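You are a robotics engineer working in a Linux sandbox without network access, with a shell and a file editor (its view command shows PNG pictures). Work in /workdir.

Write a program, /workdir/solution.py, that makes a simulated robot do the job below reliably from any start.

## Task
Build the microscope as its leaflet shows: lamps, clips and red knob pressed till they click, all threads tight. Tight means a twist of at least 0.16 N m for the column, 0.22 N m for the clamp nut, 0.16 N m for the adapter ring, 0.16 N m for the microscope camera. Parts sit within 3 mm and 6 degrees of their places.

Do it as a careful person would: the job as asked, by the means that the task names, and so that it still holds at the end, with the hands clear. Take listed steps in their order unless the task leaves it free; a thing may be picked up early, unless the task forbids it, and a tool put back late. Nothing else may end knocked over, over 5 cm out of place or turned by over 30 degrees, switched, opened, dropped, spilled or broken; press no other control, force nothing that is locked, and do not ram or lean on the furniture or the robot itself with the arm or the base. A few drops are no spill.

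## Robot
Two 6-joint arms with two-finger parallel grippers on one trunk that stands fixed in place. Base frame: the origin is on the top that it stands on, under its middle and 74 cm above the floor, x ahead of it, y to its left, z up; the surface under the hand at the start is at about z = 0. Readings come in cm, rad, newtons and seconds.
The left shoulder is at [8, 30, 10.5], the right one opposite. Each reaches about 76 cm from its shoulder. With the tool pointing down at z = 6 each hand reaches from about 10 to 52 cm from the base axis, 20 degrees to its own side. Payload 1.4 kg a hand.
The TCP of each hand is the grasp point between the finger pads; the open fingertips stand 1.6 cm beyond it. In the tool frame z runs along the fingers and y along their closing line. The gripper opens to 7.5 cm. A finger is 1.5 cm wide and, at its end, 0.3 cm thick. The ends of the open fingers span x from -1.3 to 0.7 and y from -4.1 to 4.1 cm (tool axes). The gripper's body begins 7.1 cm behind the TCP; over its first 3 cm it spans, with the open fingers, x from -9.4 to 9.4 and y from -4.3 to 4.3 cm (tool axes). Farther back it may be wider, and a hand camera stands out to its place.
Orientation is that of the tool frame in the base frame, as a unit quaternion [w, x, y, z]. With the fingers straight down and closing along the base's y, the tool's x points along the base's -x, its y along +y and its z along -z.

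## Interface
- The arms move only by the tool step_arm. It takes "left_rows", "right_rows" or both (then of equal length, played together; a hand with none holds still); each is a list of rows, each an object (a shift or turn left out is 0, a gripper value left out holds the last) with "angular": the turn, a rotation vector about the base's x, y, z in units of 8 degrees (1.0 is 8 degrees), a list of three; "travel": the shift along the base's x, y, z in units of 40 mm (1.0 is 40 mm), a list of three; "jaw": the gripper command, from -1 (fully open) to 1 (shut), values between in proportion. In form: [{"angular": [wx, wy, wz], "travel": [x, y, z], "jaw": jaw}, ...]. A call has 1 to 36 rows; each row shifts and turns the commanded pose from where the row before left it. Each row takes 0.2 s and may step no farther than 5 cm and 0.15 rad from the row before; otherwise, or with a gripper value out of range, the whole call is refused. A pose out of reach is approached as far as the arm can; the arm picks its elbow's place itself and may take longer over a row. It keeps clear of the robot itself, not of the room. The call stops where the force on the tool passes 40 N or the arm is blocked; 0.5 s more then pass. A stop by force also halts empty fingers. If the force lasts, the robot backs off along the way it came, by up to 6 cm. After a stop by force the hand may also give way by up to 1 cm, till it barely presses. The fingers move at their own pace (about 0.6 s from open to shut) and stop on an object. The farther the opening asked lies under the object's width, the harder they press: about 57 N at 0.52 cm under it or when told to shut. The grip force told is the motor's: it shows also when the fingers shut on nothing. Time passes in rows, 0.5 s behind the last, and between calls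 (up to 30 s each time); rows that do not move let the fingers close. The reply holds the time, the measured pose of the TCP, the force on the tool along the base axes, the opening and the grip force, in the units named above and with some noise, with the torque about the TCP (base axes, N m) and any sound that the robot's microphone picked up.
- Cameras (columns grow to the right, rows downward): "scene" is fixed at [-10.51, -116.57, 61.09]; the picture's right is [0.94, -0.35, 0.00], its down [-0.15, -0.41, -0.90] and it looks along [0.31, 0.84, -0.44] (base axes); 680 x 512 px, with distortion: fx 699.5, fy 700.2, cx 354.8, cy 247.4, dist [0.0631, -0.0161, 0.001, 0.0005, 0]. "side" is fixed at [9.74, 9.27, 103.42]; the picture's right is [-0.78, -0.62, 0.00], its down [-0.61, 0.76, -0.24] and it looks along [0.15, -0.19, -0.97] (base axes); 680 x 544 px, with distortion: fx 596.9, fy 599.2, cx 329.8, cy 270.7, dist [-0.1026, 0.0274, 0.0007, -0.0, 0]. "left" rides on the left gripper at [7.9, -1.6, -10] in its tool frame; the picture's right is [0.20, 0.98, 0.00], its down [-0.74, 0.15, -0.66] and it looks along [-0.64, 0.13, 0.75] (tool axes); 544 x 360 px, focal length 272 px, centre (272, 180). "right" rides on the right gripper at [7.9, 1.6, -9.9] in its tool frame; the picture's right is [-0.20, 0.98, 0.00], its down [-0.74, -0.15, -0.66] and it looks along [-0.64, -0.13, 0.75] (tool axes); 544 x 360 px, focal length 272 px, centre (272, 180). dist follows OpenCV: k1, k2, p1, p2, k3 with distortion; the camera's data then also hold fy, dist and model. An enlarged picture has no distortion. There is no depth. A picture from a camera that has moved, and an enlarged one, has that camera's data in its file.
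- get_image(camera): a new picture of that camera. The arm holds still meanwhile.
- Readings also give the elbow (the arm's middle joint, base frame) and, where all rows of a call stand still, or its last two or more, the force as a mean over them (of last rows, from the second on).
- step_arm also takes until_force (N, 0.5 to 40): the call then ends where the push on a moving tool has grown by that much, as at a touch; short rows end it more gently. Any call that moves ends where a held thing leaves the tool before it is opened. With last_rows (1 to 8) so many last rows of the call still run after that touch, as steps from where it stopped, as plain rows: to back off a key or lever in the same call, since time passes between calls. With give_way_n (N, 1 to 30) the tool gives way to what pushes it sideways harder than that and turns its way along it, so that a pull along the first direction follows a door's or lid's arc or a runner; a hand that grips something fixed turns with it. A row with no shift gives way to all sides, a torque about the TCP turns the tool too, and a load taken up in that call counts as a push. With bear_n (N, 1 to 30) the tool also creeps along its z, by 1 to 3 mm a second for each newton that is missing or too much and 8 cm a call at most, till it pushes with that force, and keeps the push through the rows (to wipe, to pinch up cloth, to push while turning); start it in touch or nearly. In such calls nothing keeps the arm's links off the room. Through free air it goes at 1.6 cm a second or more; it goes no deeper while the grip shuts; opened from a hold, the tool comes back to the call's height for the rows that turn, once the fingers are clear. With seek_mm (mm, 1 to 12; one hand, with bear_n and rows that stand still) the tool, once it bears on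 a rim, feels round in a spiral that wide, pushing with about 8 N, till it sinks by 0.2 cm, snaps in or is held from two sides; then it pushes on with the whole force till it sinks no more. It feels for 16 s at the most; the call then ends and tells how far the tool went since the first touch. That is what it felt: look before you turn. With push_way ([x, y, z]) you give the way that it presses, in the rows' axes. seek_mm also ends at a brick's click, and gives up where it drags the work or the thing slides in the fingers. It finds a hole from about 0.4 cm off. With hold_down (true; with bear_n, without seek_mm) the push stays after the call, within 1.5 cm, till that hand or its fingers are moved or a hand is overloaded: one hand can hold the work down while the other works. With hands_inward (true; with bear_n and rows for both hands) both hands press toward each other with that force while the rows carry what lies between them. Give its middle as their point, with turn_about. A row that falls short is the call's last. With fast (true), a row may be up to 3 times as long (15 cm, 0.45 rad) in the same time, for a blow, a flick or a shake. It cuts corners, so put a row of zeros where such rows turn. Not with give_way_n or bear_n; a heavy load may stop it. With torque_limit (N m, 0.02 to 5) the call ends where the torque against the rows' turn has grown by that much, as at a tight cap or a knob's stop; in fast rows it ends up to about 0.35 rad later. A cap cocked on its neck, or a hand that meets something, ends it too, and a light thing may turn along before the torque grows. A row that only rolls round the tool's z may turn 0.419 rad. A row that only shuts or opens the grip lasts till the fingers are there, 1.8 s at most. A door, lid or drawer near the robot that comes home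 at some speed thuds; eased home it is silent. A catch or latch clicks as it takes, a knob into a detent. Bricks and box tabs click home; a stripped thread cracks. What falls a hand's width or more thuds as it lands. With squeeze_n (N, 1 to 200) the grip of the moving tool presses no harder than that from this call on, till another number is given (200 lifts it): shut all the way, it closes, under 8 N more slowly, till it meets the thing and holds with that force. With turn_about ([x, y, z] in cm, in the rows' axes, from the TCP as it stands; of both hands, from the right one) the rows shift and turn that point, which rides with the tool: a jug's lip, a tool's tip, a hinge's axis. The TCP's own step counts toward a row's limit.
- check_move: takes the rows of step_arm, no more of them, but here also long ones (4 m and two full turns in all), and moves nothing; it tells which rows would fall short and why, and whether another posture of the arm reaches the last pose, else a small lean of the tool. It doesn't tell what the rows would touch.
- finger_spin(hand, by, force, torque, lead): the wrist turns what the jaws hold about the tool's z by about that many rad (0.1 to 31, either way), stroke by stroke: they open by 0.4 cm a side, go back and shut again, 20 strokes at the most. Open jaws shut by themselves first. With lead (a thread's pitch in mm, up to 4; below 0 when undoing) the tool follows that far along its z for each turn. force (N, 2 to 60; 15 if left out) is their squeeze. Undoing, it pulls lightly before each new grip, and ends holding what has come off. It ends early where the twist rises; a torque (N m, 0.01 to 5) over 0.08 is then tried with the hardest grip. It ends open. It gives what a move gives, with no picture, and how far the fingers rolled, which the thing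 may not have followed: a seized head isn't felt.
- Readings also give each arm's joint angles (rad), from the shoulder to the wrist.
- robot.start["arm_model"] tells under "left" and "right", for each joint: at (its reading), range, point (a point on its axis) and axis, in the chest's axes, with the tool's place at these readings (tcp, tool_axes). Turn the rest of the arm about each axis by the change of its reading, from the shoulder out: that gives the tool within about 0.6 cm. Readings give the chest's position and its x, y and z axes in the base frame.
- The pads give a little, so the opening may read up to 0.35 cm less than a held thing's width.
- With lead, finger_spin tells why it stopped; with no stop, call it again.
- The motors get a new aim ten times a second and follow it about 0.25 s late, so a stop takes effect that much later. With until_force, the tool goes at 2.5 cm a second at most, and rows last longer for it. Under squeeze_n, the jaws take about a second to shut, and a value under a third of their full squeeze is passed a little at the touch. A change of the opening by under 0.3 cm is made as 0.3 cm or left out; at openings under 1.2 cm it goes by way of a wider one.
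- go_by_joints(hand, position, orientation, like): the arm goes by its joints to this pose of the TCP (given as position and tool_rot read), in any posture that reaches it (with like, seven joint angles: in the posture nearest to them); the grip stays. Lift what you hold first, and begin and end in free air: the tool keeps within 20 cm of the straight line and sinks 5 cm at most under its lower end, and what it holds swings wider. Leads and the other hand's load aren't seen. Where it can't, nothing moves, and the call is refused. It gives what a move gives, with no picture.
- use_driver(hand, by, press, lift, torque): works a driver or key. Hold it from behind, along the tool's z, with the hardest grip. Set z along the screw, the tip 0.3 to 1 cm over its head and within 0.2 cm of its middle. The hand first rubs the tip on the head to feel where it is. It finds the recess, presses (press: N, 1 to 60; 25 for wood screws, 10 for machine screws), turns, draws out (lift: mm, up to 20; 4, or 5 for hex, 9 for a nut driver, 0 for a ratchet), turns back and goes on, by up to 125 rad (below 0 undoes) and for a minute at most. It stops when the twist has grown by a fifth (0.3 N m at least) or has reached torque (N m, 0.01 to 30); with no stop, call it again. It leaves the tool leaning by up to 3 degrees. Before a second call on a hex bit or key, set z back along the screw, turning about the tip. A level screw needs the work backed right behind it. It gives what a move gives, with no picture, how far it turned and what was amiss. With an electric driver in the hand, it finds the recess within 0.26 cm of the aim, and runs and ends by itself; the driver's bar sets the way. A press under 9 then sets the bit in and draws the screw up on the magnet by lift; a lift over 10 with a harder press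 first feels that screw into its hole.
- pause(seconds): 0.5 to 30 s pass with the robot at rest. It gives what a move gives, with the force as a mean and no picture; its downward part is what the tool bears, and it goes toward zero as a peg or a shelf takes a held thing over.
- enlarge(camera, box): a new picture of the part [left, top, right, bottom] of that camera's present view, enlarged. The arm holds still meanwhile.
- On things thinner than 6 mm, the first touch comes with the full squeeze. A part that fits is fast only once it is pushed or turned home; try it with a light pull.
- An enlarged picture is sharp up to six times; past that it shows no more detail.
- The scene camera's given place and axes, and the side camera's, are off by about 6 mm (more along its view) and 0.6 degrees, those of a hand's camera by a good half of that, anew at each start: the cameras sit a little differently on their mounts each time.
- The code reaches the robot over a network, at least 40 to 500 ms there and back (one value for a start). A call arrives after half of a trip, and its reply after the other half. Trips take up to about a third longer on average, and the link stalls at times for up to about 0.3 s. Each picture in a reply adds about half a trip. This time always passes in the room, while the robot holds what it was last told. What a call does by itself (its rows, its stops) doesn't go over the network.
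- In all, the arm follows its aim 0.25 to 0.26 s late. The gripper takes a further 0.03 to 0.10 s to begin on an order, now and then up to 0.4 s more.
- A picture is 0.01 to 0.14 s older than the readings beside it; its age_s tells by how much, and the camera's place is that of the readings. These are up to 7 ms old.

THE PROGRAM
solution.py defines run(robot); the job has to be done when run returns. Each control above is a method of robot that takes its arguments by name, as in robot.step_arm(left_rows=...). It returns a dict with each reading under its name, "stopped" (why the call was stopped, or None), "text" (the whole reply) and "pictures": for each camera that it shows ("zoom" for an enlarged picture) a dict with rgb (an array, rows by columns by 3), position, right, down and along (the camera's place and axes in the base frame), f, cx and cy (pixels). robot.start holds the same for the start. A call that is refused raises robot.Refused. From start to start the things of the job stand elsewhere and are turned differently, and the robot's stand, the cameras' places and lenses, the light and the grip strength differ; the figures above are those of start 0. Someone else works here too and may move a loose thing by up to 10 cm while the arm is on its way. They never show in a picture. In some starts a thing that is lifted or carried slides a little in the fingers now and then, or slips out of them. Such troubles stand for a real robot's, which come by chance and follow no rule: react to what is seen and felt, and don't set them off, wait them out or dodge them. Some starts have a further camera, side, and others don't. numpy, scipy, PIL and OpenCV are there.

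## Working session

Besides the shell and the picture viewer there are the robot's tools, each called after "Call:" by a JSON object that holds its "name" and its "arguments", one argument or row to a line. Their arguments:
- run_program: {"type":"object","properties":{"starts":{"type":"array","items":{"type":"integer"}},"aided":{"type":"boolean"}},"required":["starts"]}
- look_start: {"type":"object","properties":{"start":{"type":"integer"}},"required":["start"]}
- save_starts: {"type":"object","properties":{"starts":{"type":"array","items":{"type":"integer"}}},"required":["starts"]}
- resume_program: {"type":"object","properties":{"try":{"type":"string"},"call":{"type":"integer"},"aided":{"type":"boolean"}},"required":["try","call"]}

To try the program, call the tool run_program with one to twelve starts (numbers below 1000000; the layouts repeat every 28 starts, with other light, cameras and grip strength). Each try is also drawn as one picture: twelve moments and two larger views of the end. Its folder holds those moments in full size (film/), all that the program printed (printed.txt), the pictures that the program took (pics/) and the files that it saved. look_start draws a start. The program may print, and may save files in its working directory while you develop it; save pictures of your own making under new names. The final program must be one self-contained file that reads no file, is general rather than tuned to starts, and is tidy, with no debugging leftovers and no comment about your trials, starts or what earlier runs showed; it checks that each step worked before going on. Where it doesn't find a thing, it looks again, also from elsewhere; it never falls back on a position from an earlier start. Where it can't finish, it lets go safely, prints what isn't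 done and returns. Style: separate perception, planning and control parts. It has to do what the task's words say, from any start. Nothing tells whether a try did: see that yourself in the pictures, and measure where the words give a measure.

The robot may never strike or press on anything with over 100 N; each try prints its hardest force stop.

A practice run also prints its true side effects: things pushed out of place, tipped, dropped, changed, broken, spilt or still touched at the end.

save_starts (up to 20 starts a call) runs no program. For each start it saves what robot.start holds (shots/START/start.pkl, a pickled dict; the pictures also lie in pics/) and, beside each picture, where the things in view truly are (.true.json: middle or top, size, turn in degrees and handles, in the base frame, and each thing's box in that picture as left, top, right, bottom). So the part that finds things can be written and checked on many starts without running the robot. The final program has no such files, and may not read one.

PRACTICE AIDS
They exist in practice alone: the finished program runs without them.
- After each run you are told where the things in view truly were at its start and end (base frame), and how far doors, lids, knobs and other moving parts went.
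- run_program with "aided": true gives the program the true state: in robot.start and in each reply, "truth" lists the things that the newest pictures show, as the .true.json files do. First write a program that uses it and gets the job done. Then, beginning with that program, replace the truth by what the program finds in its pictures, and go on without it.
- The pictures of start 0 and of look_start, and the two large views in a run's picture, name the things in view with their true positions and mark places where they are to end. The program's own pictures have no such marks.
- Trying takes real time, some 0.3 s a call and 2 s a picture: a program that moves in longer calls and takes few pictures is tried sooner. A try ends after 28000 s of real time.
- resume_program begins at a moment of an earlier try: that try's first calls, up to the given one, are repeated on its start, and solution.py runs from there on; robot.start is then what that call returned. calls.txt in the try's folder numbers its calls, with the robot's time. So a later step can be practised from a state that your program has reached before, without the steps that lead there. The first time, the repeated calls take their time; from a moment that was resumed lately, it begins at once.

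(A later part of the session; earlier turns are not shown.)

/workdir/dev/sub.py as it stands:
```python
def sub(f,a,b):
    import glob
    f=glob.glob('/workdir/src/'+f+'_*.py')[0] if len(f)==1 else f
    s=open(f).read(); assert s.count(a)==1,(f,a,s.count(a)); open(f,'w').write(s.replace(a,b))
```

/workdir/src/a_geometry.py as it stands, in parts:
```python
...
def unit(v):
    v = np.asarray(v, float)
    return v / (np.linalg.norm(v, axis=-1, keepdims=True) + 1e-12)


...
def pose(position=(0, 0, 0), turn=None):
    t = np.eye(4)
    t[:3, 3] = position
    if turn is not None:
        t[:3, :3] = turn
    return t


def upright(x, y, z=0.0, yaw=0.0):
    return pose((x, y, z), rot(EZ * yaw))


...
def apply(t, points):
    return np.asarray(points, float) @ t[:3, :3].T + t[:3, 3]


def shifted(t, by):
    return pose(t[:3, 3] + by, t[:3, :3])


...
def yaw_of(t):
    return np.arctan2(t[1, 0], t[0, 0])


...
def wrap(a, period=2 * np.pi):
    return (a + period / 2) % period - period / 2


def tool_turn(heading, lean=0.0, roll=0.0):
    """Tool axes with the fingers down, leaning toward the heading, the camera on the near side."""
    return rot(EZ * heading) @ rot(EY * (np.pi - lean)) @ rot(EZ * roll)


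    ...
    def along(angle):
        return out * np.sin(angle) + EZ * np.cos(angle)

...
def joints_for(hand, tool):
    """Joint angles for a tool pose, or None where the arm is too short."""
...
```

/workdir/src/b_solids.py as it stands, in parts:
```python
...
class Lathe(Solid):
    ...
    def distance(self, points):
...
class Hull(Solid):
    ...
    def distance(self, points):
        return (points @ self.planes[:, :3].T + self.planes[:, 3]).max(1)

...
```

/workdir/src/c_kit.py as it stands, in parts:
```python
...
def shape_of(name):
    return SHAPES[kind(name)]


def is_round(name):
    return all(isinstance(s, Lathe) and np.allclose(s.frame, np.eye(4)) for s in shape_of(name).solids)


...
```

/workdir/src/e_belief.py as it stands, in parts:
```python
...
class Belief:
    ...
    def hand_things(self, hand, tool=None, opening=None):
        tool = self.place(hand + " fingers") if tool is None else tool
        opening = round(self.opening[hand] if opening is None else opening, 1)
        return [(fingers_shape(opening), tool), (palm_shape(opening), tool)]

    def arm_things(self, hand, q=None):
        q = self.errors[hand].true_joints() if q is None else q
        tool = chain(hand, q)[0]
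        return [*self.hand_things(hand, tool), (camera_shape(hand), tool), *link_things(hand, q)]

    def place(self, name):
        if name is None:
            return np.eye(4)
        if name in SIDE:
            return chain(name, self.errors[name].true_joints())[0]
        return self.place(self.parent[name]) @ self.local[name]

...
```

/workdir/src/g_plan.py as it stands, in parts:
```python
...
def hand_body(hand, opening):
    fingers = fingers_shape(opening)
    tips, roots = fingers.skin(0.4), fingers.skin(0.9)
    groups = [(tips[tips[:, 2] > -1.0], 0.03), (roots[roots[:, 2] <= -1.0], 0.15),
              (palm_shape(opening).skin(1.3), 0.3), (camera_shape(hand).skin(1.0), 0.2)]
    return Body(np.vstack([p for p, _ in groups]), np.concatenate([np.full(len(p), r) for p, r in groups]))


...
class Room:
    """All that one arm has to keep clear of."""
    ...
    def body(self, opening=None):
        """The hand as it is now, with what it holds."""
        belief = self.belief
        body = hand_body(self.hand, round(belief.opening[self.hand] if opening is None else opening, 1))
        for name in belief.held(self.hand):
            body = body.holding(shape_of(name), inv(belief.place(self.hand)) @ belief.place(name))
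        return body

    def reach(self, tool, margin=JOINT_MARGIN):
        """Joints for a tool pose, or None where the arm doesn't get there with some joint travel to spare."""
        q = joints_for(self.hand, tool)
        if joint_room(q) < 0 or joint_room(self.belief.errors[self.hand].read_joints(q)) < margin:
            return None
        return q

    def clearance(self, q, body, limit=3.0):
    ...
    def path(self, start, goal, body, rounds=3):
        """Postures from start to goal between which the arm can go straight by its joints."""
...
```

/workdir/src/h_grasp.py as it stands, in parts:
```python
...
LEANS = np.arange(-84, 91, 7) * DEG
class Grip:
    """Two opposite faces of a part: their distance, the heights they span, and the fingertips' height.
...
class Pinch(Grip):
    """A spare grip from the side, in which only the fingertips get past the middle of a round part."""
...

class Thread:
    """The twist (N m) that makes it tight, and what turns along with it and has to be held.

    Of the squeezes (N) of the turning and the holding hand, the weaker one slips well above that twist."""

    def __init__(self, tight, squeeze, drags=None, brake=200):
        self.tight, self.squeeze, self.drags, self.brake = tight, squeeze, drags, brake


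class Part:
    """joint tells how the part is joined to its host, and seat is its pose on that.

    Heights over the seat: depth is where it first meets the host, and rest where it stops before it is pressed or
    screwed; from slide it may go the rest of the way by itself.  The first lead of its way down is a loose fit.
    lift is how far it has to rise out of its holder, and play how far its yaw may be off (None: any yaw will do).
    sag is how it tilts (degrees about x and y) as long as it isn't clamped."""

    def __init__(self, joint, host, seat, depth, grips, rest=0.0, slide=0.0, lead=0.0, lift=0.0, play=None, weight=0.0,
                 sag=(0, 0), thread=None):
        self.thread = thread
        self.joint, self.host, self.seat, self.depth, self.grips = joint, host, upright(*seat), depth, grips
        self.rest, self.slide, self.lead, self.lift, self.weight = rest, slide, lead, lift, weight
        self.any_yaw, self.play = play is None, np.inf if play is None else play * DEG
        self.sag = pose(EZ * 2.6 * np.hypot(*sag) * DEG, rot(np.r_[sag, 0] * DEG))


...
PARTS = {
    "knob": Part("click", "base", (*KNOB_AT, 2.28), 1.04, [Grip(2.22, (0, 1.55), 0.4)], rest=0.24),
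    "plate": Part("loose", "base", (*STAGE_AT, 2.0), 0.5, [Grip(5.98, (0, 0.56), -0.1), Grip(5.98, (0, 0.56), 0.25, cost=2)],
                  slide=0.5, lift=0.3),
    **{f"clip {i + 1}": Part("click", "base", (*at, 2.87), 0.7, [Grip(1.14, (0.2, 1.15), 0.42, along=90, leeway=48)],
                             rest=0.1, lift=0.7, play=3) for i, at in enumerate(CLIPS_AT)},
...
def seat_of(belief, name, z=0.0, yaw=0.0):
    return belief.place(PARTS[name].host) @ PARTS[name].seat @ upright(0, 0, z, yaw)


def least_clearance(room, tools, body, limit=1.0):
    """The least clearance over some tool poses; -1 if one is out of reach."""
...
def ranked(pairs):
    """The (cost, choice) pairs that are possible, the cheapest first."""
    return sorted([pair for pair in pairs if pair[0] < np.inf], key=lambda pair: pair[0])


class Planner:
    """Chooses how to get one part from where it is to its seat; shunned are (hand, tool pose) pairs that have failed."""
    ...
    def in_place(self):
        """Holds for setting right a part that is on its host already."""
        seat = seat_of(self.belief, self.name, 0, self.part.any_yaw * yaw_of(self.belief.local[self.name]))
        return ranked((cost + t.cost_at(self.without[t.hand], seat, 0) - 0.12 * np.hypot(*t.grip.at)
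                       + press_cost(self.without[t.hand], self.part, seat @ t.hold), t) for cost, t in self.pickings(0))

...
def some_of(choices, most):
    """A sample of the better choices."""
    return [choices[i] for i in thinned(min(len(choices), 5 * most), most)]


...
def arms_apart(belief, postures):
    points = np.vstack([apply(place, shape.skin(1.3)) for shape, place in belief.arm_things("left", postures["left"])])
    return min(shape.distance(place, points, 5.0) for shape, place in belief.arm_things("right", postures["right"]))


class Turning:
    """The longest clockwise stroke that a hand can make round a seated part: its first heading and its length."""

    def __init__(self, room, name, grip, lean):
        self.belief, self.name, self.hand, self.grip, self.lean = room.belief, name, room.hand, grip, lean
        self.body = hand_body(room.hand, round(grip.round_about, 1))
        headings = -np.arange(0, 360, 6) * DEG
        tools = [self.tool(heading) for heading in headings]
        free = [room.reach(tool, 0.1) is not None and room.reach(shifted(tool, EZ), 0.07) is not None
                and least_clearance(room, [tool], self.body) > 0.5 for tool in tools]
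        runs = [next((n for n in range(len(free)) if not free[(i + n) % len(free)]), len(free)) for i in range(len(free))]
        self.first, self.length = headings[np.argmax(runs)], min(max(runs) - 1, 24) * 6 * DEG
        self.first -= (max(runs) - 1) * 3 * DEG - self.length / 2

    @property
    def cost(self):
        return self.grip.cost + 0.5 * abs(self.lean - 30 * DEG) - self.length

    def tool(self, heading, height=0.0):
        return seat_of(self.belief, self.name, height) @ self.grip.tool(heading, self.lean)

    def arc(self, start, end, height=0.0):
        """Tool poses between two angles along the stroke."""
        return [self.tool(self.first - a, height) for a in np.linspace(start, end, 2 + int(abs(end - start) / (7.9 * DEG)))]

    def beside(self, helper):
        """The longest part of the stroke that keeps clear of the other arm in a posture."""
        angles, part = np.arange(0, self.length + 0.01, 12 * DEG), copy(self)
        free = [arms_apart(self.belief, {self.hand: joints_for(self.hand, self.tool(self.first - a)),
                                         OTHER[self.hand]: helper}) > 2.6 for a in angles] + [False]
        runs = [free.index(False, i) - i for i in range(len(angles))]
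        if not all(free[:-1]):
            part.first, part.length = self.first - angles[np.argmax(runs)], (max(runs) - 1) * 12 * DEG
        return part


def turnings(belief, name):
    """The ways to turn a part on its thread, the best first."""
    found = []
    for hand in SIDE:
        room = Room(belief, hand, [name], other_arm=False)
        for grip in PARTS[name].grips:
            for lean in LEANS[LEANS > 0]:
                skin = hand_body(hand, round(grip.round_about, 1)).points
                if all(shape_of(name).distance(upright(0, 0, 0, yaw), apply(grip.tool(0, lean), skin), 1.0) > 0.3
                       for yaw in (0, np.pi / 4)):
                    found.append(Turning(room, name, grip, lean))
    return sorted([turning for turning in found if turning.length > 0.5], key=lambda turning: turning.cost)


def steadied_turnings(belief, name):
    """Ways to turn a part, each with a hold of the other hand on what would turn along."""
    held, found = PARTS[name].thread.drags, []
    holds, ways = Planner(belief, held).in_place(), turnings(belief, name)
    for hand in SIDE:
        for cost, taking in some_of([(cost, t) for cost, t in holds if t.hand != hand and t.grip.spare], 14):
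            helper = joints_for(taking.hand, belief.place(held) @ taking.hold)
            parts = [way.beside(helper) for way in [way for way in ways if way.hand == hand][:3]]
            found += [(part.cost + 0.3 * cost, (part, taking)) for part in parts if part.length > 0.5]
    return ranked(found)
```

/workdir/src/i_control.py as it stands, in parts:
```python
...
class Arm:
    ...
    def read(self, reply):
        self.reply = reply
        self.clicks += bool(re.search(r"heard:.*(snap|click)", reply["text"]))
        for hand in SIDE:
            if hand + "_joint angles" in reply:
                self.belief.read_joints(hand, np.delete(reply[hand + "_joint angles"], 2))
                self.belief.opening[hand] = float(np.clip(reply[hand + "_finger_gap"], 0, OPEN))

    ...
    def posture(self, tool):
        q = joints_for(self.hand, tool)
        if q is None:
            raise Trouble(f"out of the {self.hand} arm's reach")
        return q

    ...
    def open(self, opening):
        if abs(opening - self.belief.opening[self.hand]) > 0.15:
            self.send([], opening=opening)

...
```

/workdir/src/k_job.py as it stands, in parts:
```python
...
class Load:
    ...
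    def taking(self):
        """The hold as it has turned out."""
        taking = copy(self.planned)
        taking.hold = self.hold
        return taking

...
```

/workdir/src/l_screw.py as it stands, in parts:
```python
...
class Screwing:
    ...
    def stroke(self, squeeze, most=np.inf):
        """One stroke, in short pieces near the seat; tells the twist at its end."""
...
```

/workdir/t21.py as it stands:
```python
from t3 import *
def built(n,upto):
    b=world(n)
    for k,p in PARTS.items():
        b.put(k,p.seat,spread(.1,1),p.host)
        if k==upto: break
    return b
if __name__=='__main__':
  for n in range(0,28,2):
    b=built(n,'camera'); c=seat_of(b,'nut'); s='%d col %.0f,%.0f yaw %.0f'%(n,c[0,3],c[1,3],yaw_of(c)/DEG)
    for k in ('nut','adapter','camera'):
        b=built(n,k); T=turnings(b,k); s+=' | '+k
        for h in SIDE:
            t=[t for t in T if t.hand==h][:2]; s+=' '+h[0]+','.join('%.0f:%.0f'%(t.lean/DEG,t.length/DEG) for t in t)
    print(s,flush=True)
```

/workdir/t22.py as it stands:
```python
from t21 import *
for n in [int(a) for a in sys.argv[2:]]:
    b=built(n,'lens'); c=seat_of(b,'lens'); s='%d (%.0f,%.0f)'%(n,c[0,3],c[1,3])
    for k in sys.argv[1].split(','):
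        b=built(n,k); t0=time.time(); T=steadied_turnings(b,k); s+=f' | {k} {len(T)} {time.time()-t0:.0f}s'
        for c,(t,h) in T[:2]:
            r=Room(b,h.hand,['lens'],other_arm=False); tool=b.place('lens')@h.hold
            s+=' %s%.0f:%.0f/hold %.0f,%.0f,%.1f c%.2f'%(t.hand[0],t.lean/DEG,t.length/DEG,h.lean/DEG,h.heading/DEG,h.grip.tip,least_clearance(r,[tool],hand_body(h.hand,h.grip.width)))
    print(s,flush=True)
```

```bash
cd /workdir && cat > t25.py <<'E'
from t21 import *
n=int(sys.argv[1]); b=built(n,sys.argv[2]); L=b.place('lens'); print(L[:3,3],yaw_of(L)/DEG)
for grip in [Pinch(3.8,1.85),Pinch(3.42,7.5)]:
  for h in SIDE:
    r=Room(b,h,['lens'],other_arm=False); body=hand_body(h,grip.width); print(h,grip.tip)
    for lean in [-90,-80,-70,-60,-50,50,60,70,80,90]:
        s=''
        for hd in range(0,360,15):
            tool=L@grip.tool(hd*DEG,lean*DEG); q=r.reach(tool); pts=apply(tool,body.points)
            c=min((r.trees[0][0].query(pts)[0]-body.radii).min(),(pts[:,2]-body.radii).min())
            s+=' %3s'%(('%d'%min(c*10,9) if c>0 else 'x')+('' if q is None else '*' if r.clearance(q,body)>0 else '+'))
        print('%4d'%lean,s)
E
python t25.py 1 camera
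```

```text
[29.72 -7.4  12.26] -97.0
left 1.85
 -90    x   x   x   x   x   x   x   x   x   x   x   x   x   1   2   1   2   1   2   1   2   1   2   1
 -80    1   x   x   x   x   x   x   x   x   x  x+   x   1   1   1   1   1   1   1  1*   1   1   1   1
 -70    x   x   x   x   x   x   x   x   x   x  x+   x   x   x   x   x   x   x   x  x+   x   x   x   x
 -60    x   x   x   x   x   x   x   x   x   x  x+   x   x   x   x   x   x   x   x  x+   x   x   x   x
 -50    x   x   x   x   x   x   x   x   x   x  x+  x+   x   x   x   x   x   x   x  x+   x   x   x   x
  50   x+  x+  x+  x+  x+  x+  x+  x+   x   x   x   x   x   x   x   x   x   x   x   x   x   x  x+  x+
  60   x+  x+  x+  x+  x+  x+  x+  x+   x   x   x   x   x   x   x   x   x   x   x   x   x   x  x+  x+
  70   x+  x+  x+  x+  x+  x+  x+  x+   x   x   x   x   x   x   x   x   x   x   x   x   x   x  x+  x+
  80   0*  0*  x+  0*  0*  0*  x+  0*   0   0   x   0   0   x   x   x   x   x   x   x   x   x  x+  0*
  90   0*  0*  0*  0*  0*  0*  0*   0   0   0   0   0   0   0   x   x   x   x   x   x   x   x   x  0*
right 1.85
 -90    x   x   x   x   x   x   x   x   x   x   x   x   x   1   2   1   2   1   2   1   2   1   2   1
 -80    1  x+   x   x   x   x   x   x   x   x   x   x   1   1   1   1   1  1*   1   1   1   1   1   1
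 -70    x  x+  x+   x   x   x   x   x   x   x   x   x   x   x   x   x   x  x+  x+   x   x   x   x   x
 -60    x  x+  x+   x   x   x   x   x   x   x   x   x   x   x   x   x   x  x+  x+   x   x   x   x   x
 -50    x  x+  x+   x   x   x   x   x   x   x   x   x   x   x   x   x  x+  x+  x+   x   x   x   x   x
  50    x   x   x   x   x  x+  x+  x+  x+  x+  x+  x+  x+  x+  x+   x   x   x   x   x   x   x   x   x
  60    x   x   x   x   x  x+  x+  x+  x+  x+  x+  x+  x+  x+  x+   x   x   x   x   x   x   x   x   x
  70    x   x   x   x   x  x+  x+  x+  x+  x+  x+  x+  x+  x+  x+   x   x   x   x   x   x   x   x   x
  80    0   0   x   0   0   0  x+  0*  0*  0*  x+  0*  0*  x+   x   x   x   x   x   x   x   x   x   0
  90    0   0   0   0   0   0  0*  0*  0*  0*  0*  0*  0*   0   x   x   x   x   x   x   x   x   x   0
left 7.5
 -90    0   x   x   x   x   x   x   x   x   x   x   x   0   0   0   0   0   0   0   0   0   0   0   0
 -80    0   0   x   x   x   x   x   x   x   x  x+   0   0   0   0   0   0   0   0  0*   0   0   0   0
 -70    1   0   x   x   x   x   x   x   x   x  0*   0   1   0   0   1   0   0   1  0*   0   1   0   0
 -60    1   1   x   x   x   x   x   x   x   x  1*   1   1   1   1   1   1   1   1  1*   1   1   1   1
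 -50    1   0   x   x   x   x   x   x   x   0  0*  0*   0   0   0   0   1   0   0  0*   0   0   0   0
  50   x+  x+  x+  x+  x+  x+  x+  x+   x   x   x   x   x   x   x   x   x   x   x   x   x   x   x  x+
  60   x+  x+  x+  x+  x+  x+  x+  x+   x   x   x   x   x   x   x   x   x   x   x   x   x   x   x  x+
  70   x+  x+  x+  x+  x+  x+  x+  x+   x   x   x   x   x   x   x   x   x   x   x   x   x   x  x+  x+
  80   0*  0*  0*  0*  0*  0*  0*  0*   0   0   0   0   0   0   x   x   x   x   x   x   x   0   0  0*
  90   0*  0*  0*  x+  0*  x+  0*   0   0   0   0   x   0   x   x   x   x   x   x   x   x   x   0  0*
right 7.5
 -90    0   x   x   x   x   x   x   x   x   x   x   x   0   0   0   0   0   0   0   0   0   0   0   0
 -80    0  0+   x   x   x   x   x   x   x   x   x   0   0   0   0   0   0   0   0   0   0   0   0   0
 -70    1  0+   x   x   x   x   x   x   x   x   0   0   1   0   0   1   0  0*  1*   0   0   1   0   0
 -60    1  1*  x+   x   x   x   x   x   x   x   1   1   1   1   1   1   1  1*  1*   1   1   1   1   1
 -50    1  0*  x+   x   x   x   x   x   x   0   0   0   0   0   0   0   1  0*  0*   0   0   0   0   0
  50    x   x   x   x   x  x+  x+  x+  x+  x+  x+  x+  x+  x+   x   x   x   x   x   x   x   x   x   x
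  60    x   x   x   x   x  x+  x+  x+  x+  x+  x+  x+  x+  x+   x   x   x   x   x   x   x   x   x   x
  70    x   x   x   x   x   x  x+  x+  x+  x+  x+  x+  x+  x+   x   x   x   x   x   x   x   x   x   x
  80    0   0   0   0   0   0  0*  0*  0*  0*  0*  0*  0*  0*   x   x   x   x   x   x   x   0   0   0
  90    0   0   0   x   0   x  0*  0*  0*  0*  0*  x+  0*   x   x   x   x   x   x   x   x   x   0   0
```

```bash
cd /workdir && python - <<'E'
import sys; sys.path.insert(0,'dev')
from sub import sub
sub('h','''    """A spare grip from the side, in which only the fingertips get past the middle of a round part."""

    def __init__(self, width, height):
        super().__init__(width, (height - 0.6, height + 0.6), height, spare=True)

    def tool(self, heading, lean):
        turn = tool_turn(heading, lean)
        return pose(0.55 * unit(turn[:, 2] * (1, 1, 0)) + EZ * self.tip - 1.44 * turn[:, 2], turn)
''','''    """A spare grip from the side, in which only the fingertips get past the middle of a round part."""

    leans = np.array([83, 88]) * DEG

    def tool(self, heading, lean):
        turn = tool_turn(heading, lean)
        return pose(EZ * self.tip - turn @ (0.6, 0, 0.75), turn)
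''')
sub('h','''    def __init__(self, width, span, tip, at=(0, 0), along=None''','''    leans = LEANS

    def __init__(self, width, span, tip, at=(0, 0), along=None''')
sub('h','for grip in PARTS[name].grips for lean in LEANS for heading','for grip in PARTS[name].grips for lean in grip.leans for heading')
sub('h','''[Grip(3.42, (6.5, 8.89), 6.75)]
                 + [Pinch(3.8, z) for z in (1.7, 2.0)] + [Pinch(3.42, 7.5)], weight=2.0),''','''
                 [Grip(3.42, (6.5, 8.89), 6.75), Pinch(4.4, (5.97, 6.48), 6.17, spare=True)], weight=2.0),''')
sub('h','-3.01), 5.97, \n','-3.01), 5.97,\n')
sub('h','''rest=0.25,
                    thread=Thread(0.16, 26, "lens")),''','''rest=0.25, thread=Thread(0.16, 20)),''')
sub('h','Thread(0.16, 200, "lens", 24)','Thread(0.16, 32, "lens", 20)')
sub('h','for a in (0, 90) for z in (1.2, 2.2)]','for a in (0, 90) for z in (1.2, 2.2, 2.9)]')
sub('h','''        for grip in PARTS[name].grips:
            for lean in LEANS[LEANS > 0]:''','''        for grip in {grip.tip: grip for grip in PARTS[name].grips}.values():
            for lean in LEANS[LEANS > 0]:''')
sub('h','''[way for way in ways if way.hand == hand][:3]]''','''[way for way in ways if way.hand == hand][:8]]''')
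E
python - <<'E'
import re
s=open('/workdir/t22.py').read().replace("T[:2]","[next((x for x in T if x[1][0].hand==h),None) for h in SIDE if any(x[1][0].hand==h for x in T)]").replace("%.0f:%.0f/hold","%.0f:%.0f@%.1f/hold").replace("t.length/DEG,","t.length/DEG,t.grip.tip,")
open('/workdir/t22.py','w').write(s)
E
(python t22.py camera 0 1 2 3 4 5 6 > v/a.txt &) ; python t22.py camera 7 8 9 10 11 12 13; sleep 8; cat v/a.txt
```

```text
7 (33,-7) | camera 0 11s
8 (36,-7) | camera 0 8s
9 (26,-6) | camera 0 7s
10 (34,-7) | camera 0 8s
11 (32,-6) | camera 0 7s
12 (33,-6) | camera 0 7s
13 (27,-8) | camera 0 8s
0 (35,-7) | camera 0 11s
1 (30,-7) | camera 0 7s
2 (31,-8) | camera 0 8s
3 (31,-8) | camera 0 8s
4 (35,-8) | camera 0 7s
5 (26,-7) | camera 2 6s l63:36@2.9/hold 88,168,6.2 c0.14
6 (32,-6) | camera 1 8s l63:36@2.9/hold 88,192,6.2 c0.14
```

```bash
cd /workdir && cat > t25.py <<'E'
from t21 import *
n=int(sys.argv[1]); b=built(n,'camera'); L=b.place('lens'); print(L[:3,3],yaw_of(L)/DEG)
holds=[(c,t) for c,t in Planner(b,'lens').in_place() if t.grip.spare]; print([(t.hand[0],round(t.lean/DEG),round(t.heading/DEG),round(c,1)) for c,t in holds])
ways=turnings(b,'camera'); print([(t.hand[0],round(t.lean/DEG),t.grip.tip,round(t.first/DEG%360),round(t.length/DEG)) for t in ways])
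for hand in SIDE:
  hs=[t for c,t in holds if t.hand!=hand]
  if not hs: continue
  tk=min(hs,key=lambda t:-SIDE[t.hand]*np.cos(t.heading-(.3*-SIDE[t.hand]))); helper=joints_for(tk.hand,L@tk.hold); print('holder',tk.hand,tk.heading/DEG,tk.lean/DEG)
  for w in ways:
    if w.hand==hand and w.grip.tip>2: print(round(w.lean/DEG),w.grip.tip,round(w.first/DEG%360),' '.join('%.1f'%arms_apart(b,{hand:joints_for(hand,w.tool(w.first-a)),tk.hand:helper}) for a in np.arange(0,w.length+.01,12*DEG)))
E
python t25.py 1
```

```text
[29.72 -7.4  12.26] -97.0
[('l', 83, 60, np.float64(4.4)), ('l', 88, 60, np.float64(4.4)), ('r', 83, 120, np.float64(4.4)), ('r', 88, 120, np.float64(4.5)), ('l', 83, 72, np.float64(4.5)), ('l', 88, 72, np.float64(4.5)), ('r', 83, 108, np.float64(4.5)), ('r', 88, 108, np.float64(4.5)), ('l', 88, 48, np.float64(4.5)), ('l', 88, 84, np.float64(4.6)), ('l', 83, 84, np.float64(4.6)), ('l', 83, 48, np.float64(4.6)), ('r', 88, 96, np.float64(4.6)), ('r', 83, 96, np.float64(4.6)), ('l', 83, 96, np.float64(4.7)), ('r', 88, 132, np.float64(4.7)), ('r', 83, 132, np.float64(4.9)), ('l', 88, 36, np.float64(4.9)), ('l', 88, 12, np.float64(4.9)), ('l', 88, 96, np.float64(4.9)), ('r', 88, 144, np.float64(5.0)), ('r', 88, 156, np.float64(5.0)), ('l', 88, 348, np.float64(5.0)), ('r', 88, 168, np.float64(5.1)), ('l', 83, 12, np.float64(5.1)), ('l', 83, 36, np.float64(5.1)), ('l', 88, 24, np.float64(5.1)), ('l', 88, 0, np.float64(5.1)), ('r', 83, 156, np.float64(5.2)), ('l', 83, 348, np.float64(5.2)), ('r', 83, 168, np.float64(5.2)), ('r', 83, 144, np.float64(5.2)), ('r', 88, 180, np.float64(5.3)), ('l', 83, 0, np.float64(5.3)), ('l', 83, 24, np.float64(5.5)), ('r', 83, 84, np.float64(5.6)), ('r', 83, 180, np.float64(5.8)), ('l', 83, 108, np.float64(5.8)), ('l', 83, 336, np.float64(6.0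)), ('r', 83, 192, np.float64(6.1)), ('r', 88, 192, np.float64(6.2))]
[('l', 70, 1.2, 102, 126), ('l', 70, 2.2, 102, 126), ('l', 70, 2.9, 102, 126), ('l', 63, 1.2, 102, 120), ('l', 77, 1.2, 102, 126), ('l', 77, 2.2, 102, 126), ('l', 77, 2.9, 102, 126), ('l', 56, 1.2, 96, 114), ('l', 56, 2.2, 96, 114), ('r', 56, 1.2, 198, 114), ('r', 56, 2.2, 198, 114), ('l', 84, 1.2, 102, 126), ('l', 84, 2.2, 102, 126), ('l', 84, 2.9, 102, 126), ('r', 49, 1.2, 192, 108), ('l', 63, 2.2, 96, 114), ('l', 63, 2.9, 96, 114), ('r', 63, 1.2, 198, 114), ('r', 63, 2.2, 198, 114), ('r', 63, 2.9, 198, 114), ('r', 42, 1.2, 192, 102), ('r', 70, 1.2, 198, 114), ('r', 70, 2.2, 198, 114), ('r', 70, 2.9, 198, 114), ('l', 49, 1.2, 90, 102), ('r', 49, 2.2, 192, 102), ('r', 49, 2.9, 192, 102), ('r', 77, 1.2, 198, 114), ('r', 77, 2.2, 198, 114), ('r', 77, 2.9, 198, 114), ('l', 56, 2.9, 90, 102), ('r', 56, 2.9, 192, 102), ('l', 49, 2.2, 90, 96), ('r', 42, 2.2, 186, 90), ('r', 42, 2.9, 186, 90), ('l', 49, 2.9, 84, 90), ('l', 42, 1.2, 84, 84), ('r', 35, 1.2, 180, 78), ('r', 35, 2.2, 180, 78), ('r', 84, 1.2, 192, 102), ('r', 84, 2.2, 192, 102), ('r', 84, 2.9, 192, 102), ('l', 42, 2.2, 78, 78), ('r', 35, 2.9, 174, 66), ('l', 42, 2.9, 72, 66), ('r', 28, 1.2, 168, 54), ('l', 35, 1.2, 60, 42), ('r', 28, 2.2, 156, 30)]
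holder right 192.0 83.0
70 2.2 102 -1.0 0.1 1.0 1.3 1.3 1.1 1.5 2.1 2.1 1.5 1.1
70 2.9 102 -0.9 0.1 0.9 1.2 1.7 1.5 2.0 2.6 2.6 2.0 1.5
77 2.2 102 -1.0 0.2 0.7 1.2 1.3 1.2 1.4 2.0 2.0 1.4 1.2
77 2.9 102 -0.9 0.1 1.0 1.3 1.6 1.4 1.9 2.5 2.5 1.9 1.4
56 2.2 96 -0.4 0.5 1.0 1.4 1.2 1.5 2.1 2.7 2.1 1.5
84 2.2 102 -0.9 0.3 0.5 0.9 1.3 1.3 1.3 1.9 1.9 1.3 1.3
84 2.9 102 -1.0 0.3 1.0 1.3 1.6 1.3 1.8 2.4 2.4 1.8 1.3
63 2.2 96 -0.5 0.6 1.1 1.4 1.3 1.4 1.9 2.5 1.9 1.4
63 2.9 96 -0.4 0.7 1.0 1.4 1.4 1.9 2.4 3.0 2.4 1.9
56 2.9 90 0.1 0.8 1.2 1.4 1.8 2.3 2.9 2.9 2.3
49 2.2 90 0.0 0.7 1.1 1.3 1.4 1.9 2.5 2.5 1.9
49 2.9 84 0.6 0.9 1.3 1.6 2.2 2.7 3.3 2.7
42 2.2 78 0.7 1.0 1.2 1.4 1.9 2.5 2.5
42 2.9 72 0.8 1.2 1.7 2.2 2.7 3.3
holder left 348.0 88.0
56 2.2 198 1.5 1.8 2.4 2.6 1.8 1.5 1.5 1.5 1.5 0.5
63 2.2 198 1.5 1.5 2.3 2.5 1.5 1.5 1.5 1.5 1.4 0.5
63 2.9 198 1.6 1.9 2.7 3.0 1.9 1.6 1.7 1.6 1.6 0.5
70 2.2 198 1.5 1.5 2.0 2.0 1.5 1.5 1.4 1.5 1.4 0.5
70 2.9 198 1.5 2.1 2.4 3.0 2.1 1.5 1.8 1.6 1.6 0.5
49 2.2 192 1.7 2.5 3.1 2.5 1.7 1.6 1.5 1.5 1.0
49 2.9 192 2.2 3.0 3.6 3.0 2.2 1.7 1.6 1.6 1.5
77 2.2 198 1.4 1.6 1.9 2.4 1.6 1.4 1.4 1.5 1.5 0.5
77 2.9 198 1.5 1.9 2.1 2.6 1.9 1.5 1.8 1.5 1.5 0.5
56 2.9 192 1.9 2.7 3.2 2.7 1.9 1.7 1.8 1.6 1.3
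42 2.2 186 2.1 2.9 2.9 2.1 1.6 1.6 1.5 1.6
42 2.9 186 2.6 3.5 3.5 2.6 2.1 1.7 1.7 1.6
35 2.2 180 2.5 3.1 2.5 2.0 1.6 1.6 1.5
84 2.2 192 1.3 1.8 2.0 1.8 1.3 1.4 1.2 1.4 1.0
84 2.9 192 1.6 1.9 2.3 1.9 1.6 1.7 1.9 1.6 1.0
35 2.9 174 3.4 3.4 2.6 2.3 1.8 1.6
28 2.2 156 2.3 1.9 1.7
```

```bash
cd /workdir && python - <<'E'
import sys,re; sys.path.insert(0,'dev')
from sub import sub
s=open('src/h_grasp.py').read()
a=s.index('    def beside(self, helper):'); b=s.index('def turnings(belief, name):')
s=s[:a]+'''    def beside(self, helper):
        """The longest parts of the stroke that keep well, or barely, clear of the other arm; each with its cost."""
        angles = np.arange(0, self.length + 0.01, 6 * DEG)
        apart = np.interp(angles, angles[::2], [arms_apart(self.belief, {
            self.hand: joints_for(self.hand, self.tool(self.first - a)), OTHER[self.hand]: helper}) for a in angles[::2]])
        for least, cost in ((2.6, 0), (1.9, 1.2), (1.4, 2.4), (1.0, 3.6)):
            free, part = [*(apart > least), False], copy(self)
            runs = [free.index(False, i) - i for i in range(len(angles))]
            part.first, part.length = self.first - angles[np.argmax(runs)], (max(runs) - 1) * 6 * DEG
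            if part.is_useful:
                yield part.cost + cost - 0.3 * apart[np.argmax(runs):][:max(runs)].mean(), part


'''+s[b:]
open('src/h_grasp.py','w').write(s)
sub('h','''    def tool(self, heading, height=0.0):''','''    @property
    def is_useful(self):
        """A square part can be gripped afresh only a quarter turn back."""
        return self.length > (29 if is_round(self.name) else 95) * DEG

    def tool(self, heading, height=0.0):''')
sub('h','if turning.length > 0.5], key','if turning.is_useful], key')
sub('h','''        for cost, taking in some_of([(cost, t) for cost, t in holds if t.hand != hand and t.grip.spare], 14):
            helper = joints_for(taking.hand, belief.place(held) @ taking.hold)
            parts = [way.beside(helper) for way in [way for way in ways if way.hand == hand][:8]]
            found += [(part.cost + 0.3 * cost, (part, taking)) for part in parts if part.length > 0.5]
''','''        for cost, taking in some_of([(cost, t) for cost, t in holds if t.hand != hand and t.grip.spare], 14):
            helper = joints_for(taking.hand, belief.place(held) @ taking.hold)
            for way in [way for way in ways if way.hand == hand][:3 if is_round(name) else 8]:
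                found += [(more + 0.3 * cost, (part, taking)) for more, part in way.beside(helper)]
''')
sub('h','for a in (0, 90) for z in (1.2, 2.2, 2.9)]','for a in (0, 90) for z in (1.8, 2.8)]')
sub('h','pose(EZ * self.tip - turn @ (0.6, 0, 0.75), turn)','pose(EZ * self.tip - turn @ (0.6, 0, 0.85), turn)')
E
(python t22.py camera 0 1 2 3 4 5 6 > v/a.txt &) ; python t22.py camera 7 8 9 10 11 12 13; sleep 8; cat v/a.txt
```

```text
7 (33,-7) | camera 2 12s l77:102@2.8/hold 83,180,6.2 c0.10
8 (36,-7) | camera 12 8s l77:96@2.8/hold 83,192,6.2 c0.10 r63:96@2.8/hold 88,348,6.2 c0.15
9 (26,-6) | camera 34 7s l70:102@2.8/hold 88,180,6.2 c0.15 r56:108@2.8/hold 88,336,6.2 c0.15
10 (34,-7) | camera 26 7s l70:102@2.8/hold 88,192,6.2 c0.15 r70:96@2.8/hold 88,348,6.2 c0.15
11 (32,-6) | camera 23 7s l77:96@2.8/hold 83,180,6.2 c0.10 r63:96@2.8/hold 88,336,6.2 c0.15
12 (33,-6) | camera 15 7s l70:102@2.8/hold 83,192,6.2 c0.10 r63:96@2.8/hold 88,336,6.2 c0.15
13 (27,-8) | camera 19 7s l63:96@2.8/hold 88,168,6.2 c0.15
0 (35,-7) | camera 18 12s l77:102@2.8/hold 88,180,6.2 c0.15 r56:96@2.8/hold 88,336,6.2 c0.15
1 (30,-7) | camera 19 7s l70:102@2.8/hold 88,192,6.2 c0.15 r49:102@2.8/hold 88,0,6.2 c0.15
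2 (31,-8) | camera 18 8s l77:102@2.8/hold 88,180,6.2 c0.15 r70:96@2.8/hold 88,348,6.2 c0.15
3 (31,-8) | camera 16 7s l70:96@2.8/hold 88,168,6.2 c0.15 r56:96@2.8/hold 88,336,6.2 c0.15
4 (35,-8) | camera 7 7s l77:96@2.8/hold 88,168,6.2 c0.15 r63:96@2.8/hold 83,324,6.2 c0.13
5 (26,-7) | camera 25 7s l63:96@2.8/hold 88,180,6.2 c0.15 r49:102@2.8/hold 88,0,6.2 c0.15
6 (32,-6) | camera 19 8s l77:96@2.8/hold 88,180,6.2 c0.15 r63:102@2.8/hold 83,336,6.2 c0.11
```

```bash
cd /workdir && python - <<'E'
import sys,re; sys.path.insert(0,'dev')
from sub import sub
s=open('src/h_grasp.py').read()
a=s.index('class Turning:')
s=s[:a]+'''class Turning:
    """The longest stroke that a hand can make round a seated part: its first heading and its length."""

    def __init__(self, room, name, grip, lean):
        self.belief, self.name, self.hand, self.grip, self.lean = room.belief, name, room.hand, grip, lean
        self.body, self.sense = hand_body(room.hand, round(grip.round_about, 1)), PARTS[name].thread.sense
        self.first, angles = 0.0, np.arange(0, 360, 6) * DEG
        free = [room.reach(tool, 0.1) is not None and room.reach(shifted(tool, EZ), 0.07) is not None
                and least_clearance(room, [tool], self.body) > grip.passing for tool in map(self.tool, angles)]
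        start, count = longest_run(free * 2)
        self.length = min(count - 1, 24) * 6 * DEG
        self.first = self.heading((start + (count - 1) / 2) * 6 * DEG - self.length / 2)

    @property
    def cost(self):
        return self.grip.cost + 0.5 * abs(self.lean - 30 * DEG) - self.length

    @property
    def is_useful(self):
        """A square part can be gripped afresh only a quarter turn back."""
        return self.length > (29 if is_round(self.name) else 95) * DEG

    def heading(self, angle):
        return self.first - self.sense * angle

    def tool(self, angle, height=0.0):
        """The tool's pose at an angle along the stroke."""
        return seat_of(self.belief, self.name, height) @ self.grip.tool(self.heading(angle), self.lean)

    def arc(self, start, end, height=0.0):
        return [self.tool(angle, height) for angle in np.linspace(start, end, 2 + int(abs(end - start) / (7.9 * DEG)))]

    def beside(self, helper):
        """The longest part of the stroke that keeps clear of the other arm in a posture."""
        angles, part = np.arange(0, self.length + 0.01, 12 * DEG), copy(self)
        free = [arms_apart(self.belief, {self.hand: joints_for(self.hand, self.tool(angle)), OTHER[self.hand]: helper}) > 2.6
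                for angle in angles]
        if not all(free):
            start, count = longest_run(free)
            part.first, part.length = self.heading(angles[start]), (count - 1) * 12 * DEG
        return part


def longest_run(flags):
    """Where the longest run of true flags begins, and its length."""
    runs = [[*flags, False].index(False, i) - i for i in range(len(flags))]
    return int(np.argmax(runs)), max(runs)


def turnings(belief, name):
    """The ways to turn a part on its thread, the best first."""
    found = []
    for hand in SIDE:
        room = Room(belief, hand, [name], other_arm=False)
        for grip in {grip.tip: grip for grip in PARTS[name].grips}.values():
            for lean in grip.leans[grip.leans > 0]:
                skin = hand_body(hand, round(grip.round_about, 1)).points
                if all(shape_of(name).distance(upright(0, 0, 0, yaw), apply(grip.tool(0, lean), skin), 1.0) > 0.3
                       for yaw in (0, np.pi / 4)):
                    found.append(Turning(room, name, grip, lean))
    return sorted([turning for turning in found if turning.is_useful], key=lambda turning: turning.cost)


def steadied_turnings(belief, name):
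    """Ways to turn a part, each with a hold of the other hand on what would turn along."""
    held, found = PARTS[name].thread.drags, []
    spare = any(grip.spare for grip in PARTS[held].grips)
    holds, ways = Planner(belief, held).in_place(), turnings(belief, name)
    for hand in SIDE:
        for cost, taking in some_of([(cost, t) for cost, t in holds if t.hand != hand and t.grip.spare == spare], 14):
            helper = joints_for(taking.hand, belief.place(held) @ taking.hold)
            parts = [way.beside(helper) for way in [way for way in ways if way.hand == hand][:3]]
            found += [(part.cost + 0.3 * cost, (part, taking)) for part in parts if part.is_useful]
    return ranked(found)
'''
a=s.index('class Thread:'); b=s.index('class Part:')
s=s[:a]+'''class Thread:
    """The twist (N m) that makes it tight, a squeeze (N) that slips well above that, and what turns along with it.

    sense is 1 where the part is turned clockwise, and -1 for the part under a thread."""

    def __init__(self, tight, squeeze, drags=None, sense=1):
        self.tight, self.squeeze, self.drags, self.sense = tight, squeeze, drags, sense


'''+s[b:]
open('src/h_grasp.py','w').write(s)
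sub('h','    leans = LEANS\n','    leans, passing = LEANS, 0.5\n')
sub('h','    leans = np.array([83, 88]) * DEG\n','    leans, passing = np.array([83, 88]) * DEG, 0.12\n')
sub('h','6.17, spare=True)], weight=2.0),','6.17, spare=True)], weight=2.0,\n                 thread=Thread(0.16, 22, "camera", -1)),')
sub('h','Thread(0.16, 32, "lens", 20)','Thread(0.16, 25)')
sub('h','for a in (0, 90) for z in (1.8, 2.8)]','for a in (0, 90) for z in (1.2, 2.0, 2.8)]')
E
cat > t22.py <<'E'
from t21 import *
for n in [int(a) for a in sys.argv[1:]]:
    b=built(n,'camera'); c=seat_of(b,'lens'); s='%d (%.0f,%.0f)'%(n,c[0,3],c[1,3])
    t0=time.time(); T=steadied_turnings(b,'lens'); s+=f' {len(T)} {time.time()-t0:.0f}s'
    for c,(t,h) in [next(x for x in T if x[1][0].hand==h) for h in SIDE if any(x[1][0].hand==h for x in T)]:
        s+=' | %.1f %s%.0f:%.0f@%.1f from %.0f/hold %.0f,%.0f,%.1f'%(c,t.hand[0],t.lean/DEG,t.length/DEG,t.grip.tip,t.first/DEG%360,h.lean/DEG,h.heading/DEG,h.grip.tip)
    t=turnings(b,'camera'); s+=' | cam %d %s %.0f:%.0f'%(len(t),t[0].hand[0],t[0].lean/DEG,t[0].length/DEG)
    print(s,flush=True)
E
(python t22.py 0 1 2 3 4 5 6 > v/a.txt &) ; python t22.py 7 8 9 10 11 12 13; sleep 8; cat v/a.txt
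```

```text
7 (33,-7) 0 6s | cam 35 l 70:126
8 (36,-7) 0 2s | cam 35 l 77:132
9 (26,-6) 3 3s | 0.3 r88:36@6.2 from 156/hold 42,0,2.8 | cam 38 l 70:126
10 (34,-7) 0 2s | cam 35 l 70:126
11 (32,-6) 0 2s | cam 38 l 77:132
12 (33,-6) 0 2s | cam 36 l 70:126
13 (27,-8) 0 2s | cam 38 l 77:132
0 (35,-7) 0 6s | cam 34 l 70:126
1 (30,-7) 1 2s | 0.3 l88:36@6.2 from 342/hold 49,180,2.8 | cam 36 l 70:126
2 (31,-8) 0 2s | cam 36 l 70:126
3 (31,-8) 1 2s | 0.6 l88:36@6.2 from 342/hold 49,180,2.8 | cam 37 l 70:126
4 (35,-8) 0 2s | cam 35 l 77:132
5 (26,-7) 0 2s | cam 37 l 70:126
6 (32,-6) 1 2s | 0.6 l88:36@6.2 from 342/hold 35,180,2.8 | cam 38 l 77:132
```

```bash
cd /workdir && cat > t25.py <<'E'
from t21 import *
n=int(sys.argv[1]); b=built(n,'camera'); L=b.place('camera'); print(L[:3,3],yaw_of(L)/DEG)
holds=Planner(b,'camera').in_place(); print(len(holds),sorted({(t.hand[0],round(t.heading/DEG)) for c,t in holds}))
ways=turnings(b,'lens'); print([(t.hand[0],round(t.lean/DEG),t.grip.tip,round(t.first/DEG%360),round(t.length/DEG)) for t in ways])
for hand in SIDE:
  w=[w for w in ways if w.hand==hand][:1]
  for w in w:
   for c,tk in holds:
    if tk.hand!=hand and tk.grip.tip>2.5 and abs(wrap(tk.heading-np.pi/2))>1:
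      helper=joints_for(tk.hand,L@tk.hold); print(tk.hand,round(tk.heading/DEG),round(tk.lean/DEG),'%.1f'%c,'|',round(w.first/DEG%360),' '.join('%.1f'%arms_apart(b,{hand:joints_for(hand,w.tool(a)),tk.hand:helper}) for a in np.arange(0,w.length+.01,12*DEG)))
E
python t25.py 2
```

```text
[31.3  -8.26 22.93] -91.0
100 [('l', 0), ('l', 90), ('l', 270), ('r', 0), ('r', 90), ('r', 180)]
[('l', 83, 6.17, 330, 126), ('l', 88, 6.17, 336, 114), ('r', 83, 6.17, 78, 108), ('r', 88, 6.17, 84, 96), ('l', 84, 6.75, 18, 54), ('r', 84, 6.75, 108, 54)]
right 180 49 1.6 | 330 1.4 2.0 2.9 2.9 2.0 1.4 1.3 1.3 0.9 0.6 0.0
right 180 56 1.7 | 330 1.3 1.8 2.7 2.7 1.8 1.3 1.3 1.1 0.9 0.2 -0.3
right 180 63 1.9 | 330 1.3 1.7 2.3 2.4 1.7 1.3 1.4 1.1 1.0 0.0 -0.6
right 180 70 2.0 | 330 1.2 1.6 2.0 2.1 1.6 1.2 1.4 1.1 1.0 -0.0 -1.1
right 180 77 2.1 | 330 1.2 1.4 1.9 2.2 1.4 1.2 1.4 1.1 1.0 0.0 -1.1
right 180 42 2.2 | 330 1.6 2.1 2.9 2.9 2.1 1.6 1.3 1.3 0.9 0.6 0.1
right 180 84 2.2 | 330 1.3 1.1 2.0 2.2 1.1 1.3 1.4 1.1 1.0 0.2 -1.0
right 0 -42 3.4 | 330 1.3 1.6 2.1 2.0 1.4 1.1 1.0 0.8 0.6 0.1 -0.6
right 0 -35 3.4 | 330 1.3 1.5 1.9 1.8 1.5 1.3 1.2 0.8 0.6 0.5 -0.3
right 0 -49 3.5 | 330 1.4 1.6 2.2 2.2 1.6 1.3 1.2 0.8 0.7 -0.2 -1.0
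right 0 -56 3.7 | 330 1.4 1.7 2.4 2.2 1.7 1.6 1.0 0.9 0.7 -0.2 -1.2
left 0 49 1.4 | 78 -0.3 0.1 0.4 0.9 1.2 1.4 1.9 2.4 3.0 3.0
left 0 56 1.6 | 78 -0.4 -0.3 0.2 0.9 1.3 1.4 1.7 2.3 2.8 2.8
left 0 63 1.7 | 78 -1.1 -0.8 0.1 1.0 1.3 1.6 1.6 2.1 2.7 2.7
left 0 70 1.8 | 78 -1.6 -0.9 0.2 1.0 1.3 1.7 1.5 2.0 2.6 2.6
left 0 77 1.9 | 78 -1.5 -0.8 0.2 1.1 1.4 1.6 1.4 1.9 2.5 2.5
left 0 84 2.1 | 78 -1.6 -0.9 0.4 1.0 1.4 1.6 1.3 1.8 2.4 2.4
left 0 42 2.1 | 78 -0.3 0.1 0.6 0.7 1.1 1.5 1.9 2.4 3.0 3.0
left 270 -42 3.4 | 78 -2.1 -1.8 -1.9 -2.5 -2.1 -1.4 -1.6 -1.3 -1.0 -0.1
left 270 -49 3.5 | 78 -2.8 -3.3 -2.8 -2.6 -2.4 -1.6 -1.5 -1.4 -1.1 -0.2
```

```bash
cd /workdir && python - <<'E'
import sys,re; sys.path.insert(0,'dev')
from sub import sub
sub('e','''    def arm_things(self, hand, q=None):''','''    def arm_things(self, hand, q=None, opening=None):''')
sub('e','''*self.hand_things(hand, tool), (camera''','''*self.hand_things(hand, tool, opening), (camera''')
sub('h','''def arms_apart(belief, postures):
    points = np.vstack([apply(place, shape.skin(1.3)) for shape, place in belief.arm_things("left", postures["left"])])
    return min(shape.distance(place, points, 5.0) for shape, place in belief.arm_things("right", postures["right"]))
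''','''def arms_apart(belief, postures, openings=None):
    left, right = (belief.arm_things(hand, postures[hand], openings and openings[hand]) for hand in SIDE)
    points = np.vstack([apply(place, shape.skin(1.3)) for shape, place in left])
    return min(shape.distance(place, points, 5.0) for shape, place in right)
''')
sub('h','''    def beside(self, helper):
        """The longest part of the stroke that keeps clear of the other arm in a posture."""
        angles, part = np.arange(0, self.length + 0.01, 12 * DEG), copy(self)
        free = [arms_apart(self.belief, {self.hand: joints_for(self.hand, self.tool(angle)), OTHER[self.hand]: helper}) > 2.6
                for angle in angles]
''','''    def beside(self, helper, opening):
        """The longest part of the stroke that keeps clear of the other arm in a posture."""
        angles, part, other = np.arange(0, self.length + 0.01, 12 * DEG), copy(self), OTHER[self.hand]
        free = [arms_apart(self.belief, {self.hand: joints_for(self.hand, self.tool(angle)), other: helper},
                           {self.hand: self.grip.round_about, other: opening}) > 2.6 for angle in angles]
''')
sub('h','way.beside(helper) for way','way.beside(helper, taking.grip.width) for way')
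sub('h','''        for grip in {grip.tip: grip for grip in PARTS[name].grips}.values():''','''        for grip in {grip.tip: grip for grip in PARTS[name].grips if grip.spare == (name == "lens")}.values():''')
E
(python t22.py 0 1 2 3 4 5 6 > v/a.txt &) ; python t22.py 7 8 9 10 11 12 13; sleep 4; cat v/a.txt
```

```text
7 (33,-7) 3 5s | 0.7 l88:48@6.2 from 342/hold -77,0,2.8 | 0.3 r88:36@6.2 from 132/hold 42,0,2.8 | cam 35 l 70:126
8 (36,-7) 2 2s | 0.2 r88:48@6.2 from 144/hold 56,0,2.8 | cam 35 l 77:132
9 (26,-6) 6 2s | -0.1 r88:60@6.2 from 132/hold 42,0,2.8 | cam 38 l 70:126
10 (34,-7) 1 2s | 0.2 r88:48@6.2 from 132/hold 49,0,2.8 | cam 35 l 70:126
11 (32,-6) 3 2s | 0.1 r88:48@6.2 from 126/hold 42,0,2.8 | cam 38 l 77:132
12 (33,-6) 2 2s | 0.4 l88:36@6.2 from 342/hold 42,180,2.8 | 0.4 r88:36@6.2 from 144/hold 56,0,2.8 | cam 36 l 70:126
13 (27,-8) 1 2s | 1.1 l88:36@6.2 from 342/hold -70,0,2.8 | cam 38 l 77:132
0 (35,-7) 1 5s | 1.1 l88:36@6.2 from 336/hold -77,0,2.8 | cam 34 l 70:126
1 (30,-7) 4 2s | 0.3 l88:36@6.2 from 342/hold 42,180,2.8 | 0.1 r88:48@6.2 from 138/hold 49,0,2.8 | cam 36 l 70:126
2 (31,-8) 1 2s | 0.3 r88:48@6.2 from 132/hold 42,0,2.8 | cam 36 l 70:126
3 (31,-8) 5 2s | 0.6 l88:36@6.2 from 342/hold 49,180,2.8 | 0.0 r88:48@6.2 from 126/hold 42,0,2.8 | cam 37 l 70:126
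4 (35,-8) 2 2s | 0.7 l88:36@6.2 from 342/hold -70,0,2.8 | cam 35 l 77:132
5 (26,-7) 3 2s | 0.1 l88:48@6.2 from 336/hold 42,180,2.8 | 0.1 r88:48@6.2 from 132/hold 49,0,2.8 | cam 37 l 70:126
6 (32,-6) 5 2s | 0.3 l88:36@6.2 from 342/hold 42,180,2.8 | 0.1 r88:48@6.2 from 138/hold 49,0,2.8 | cam 38 l 77:132
```

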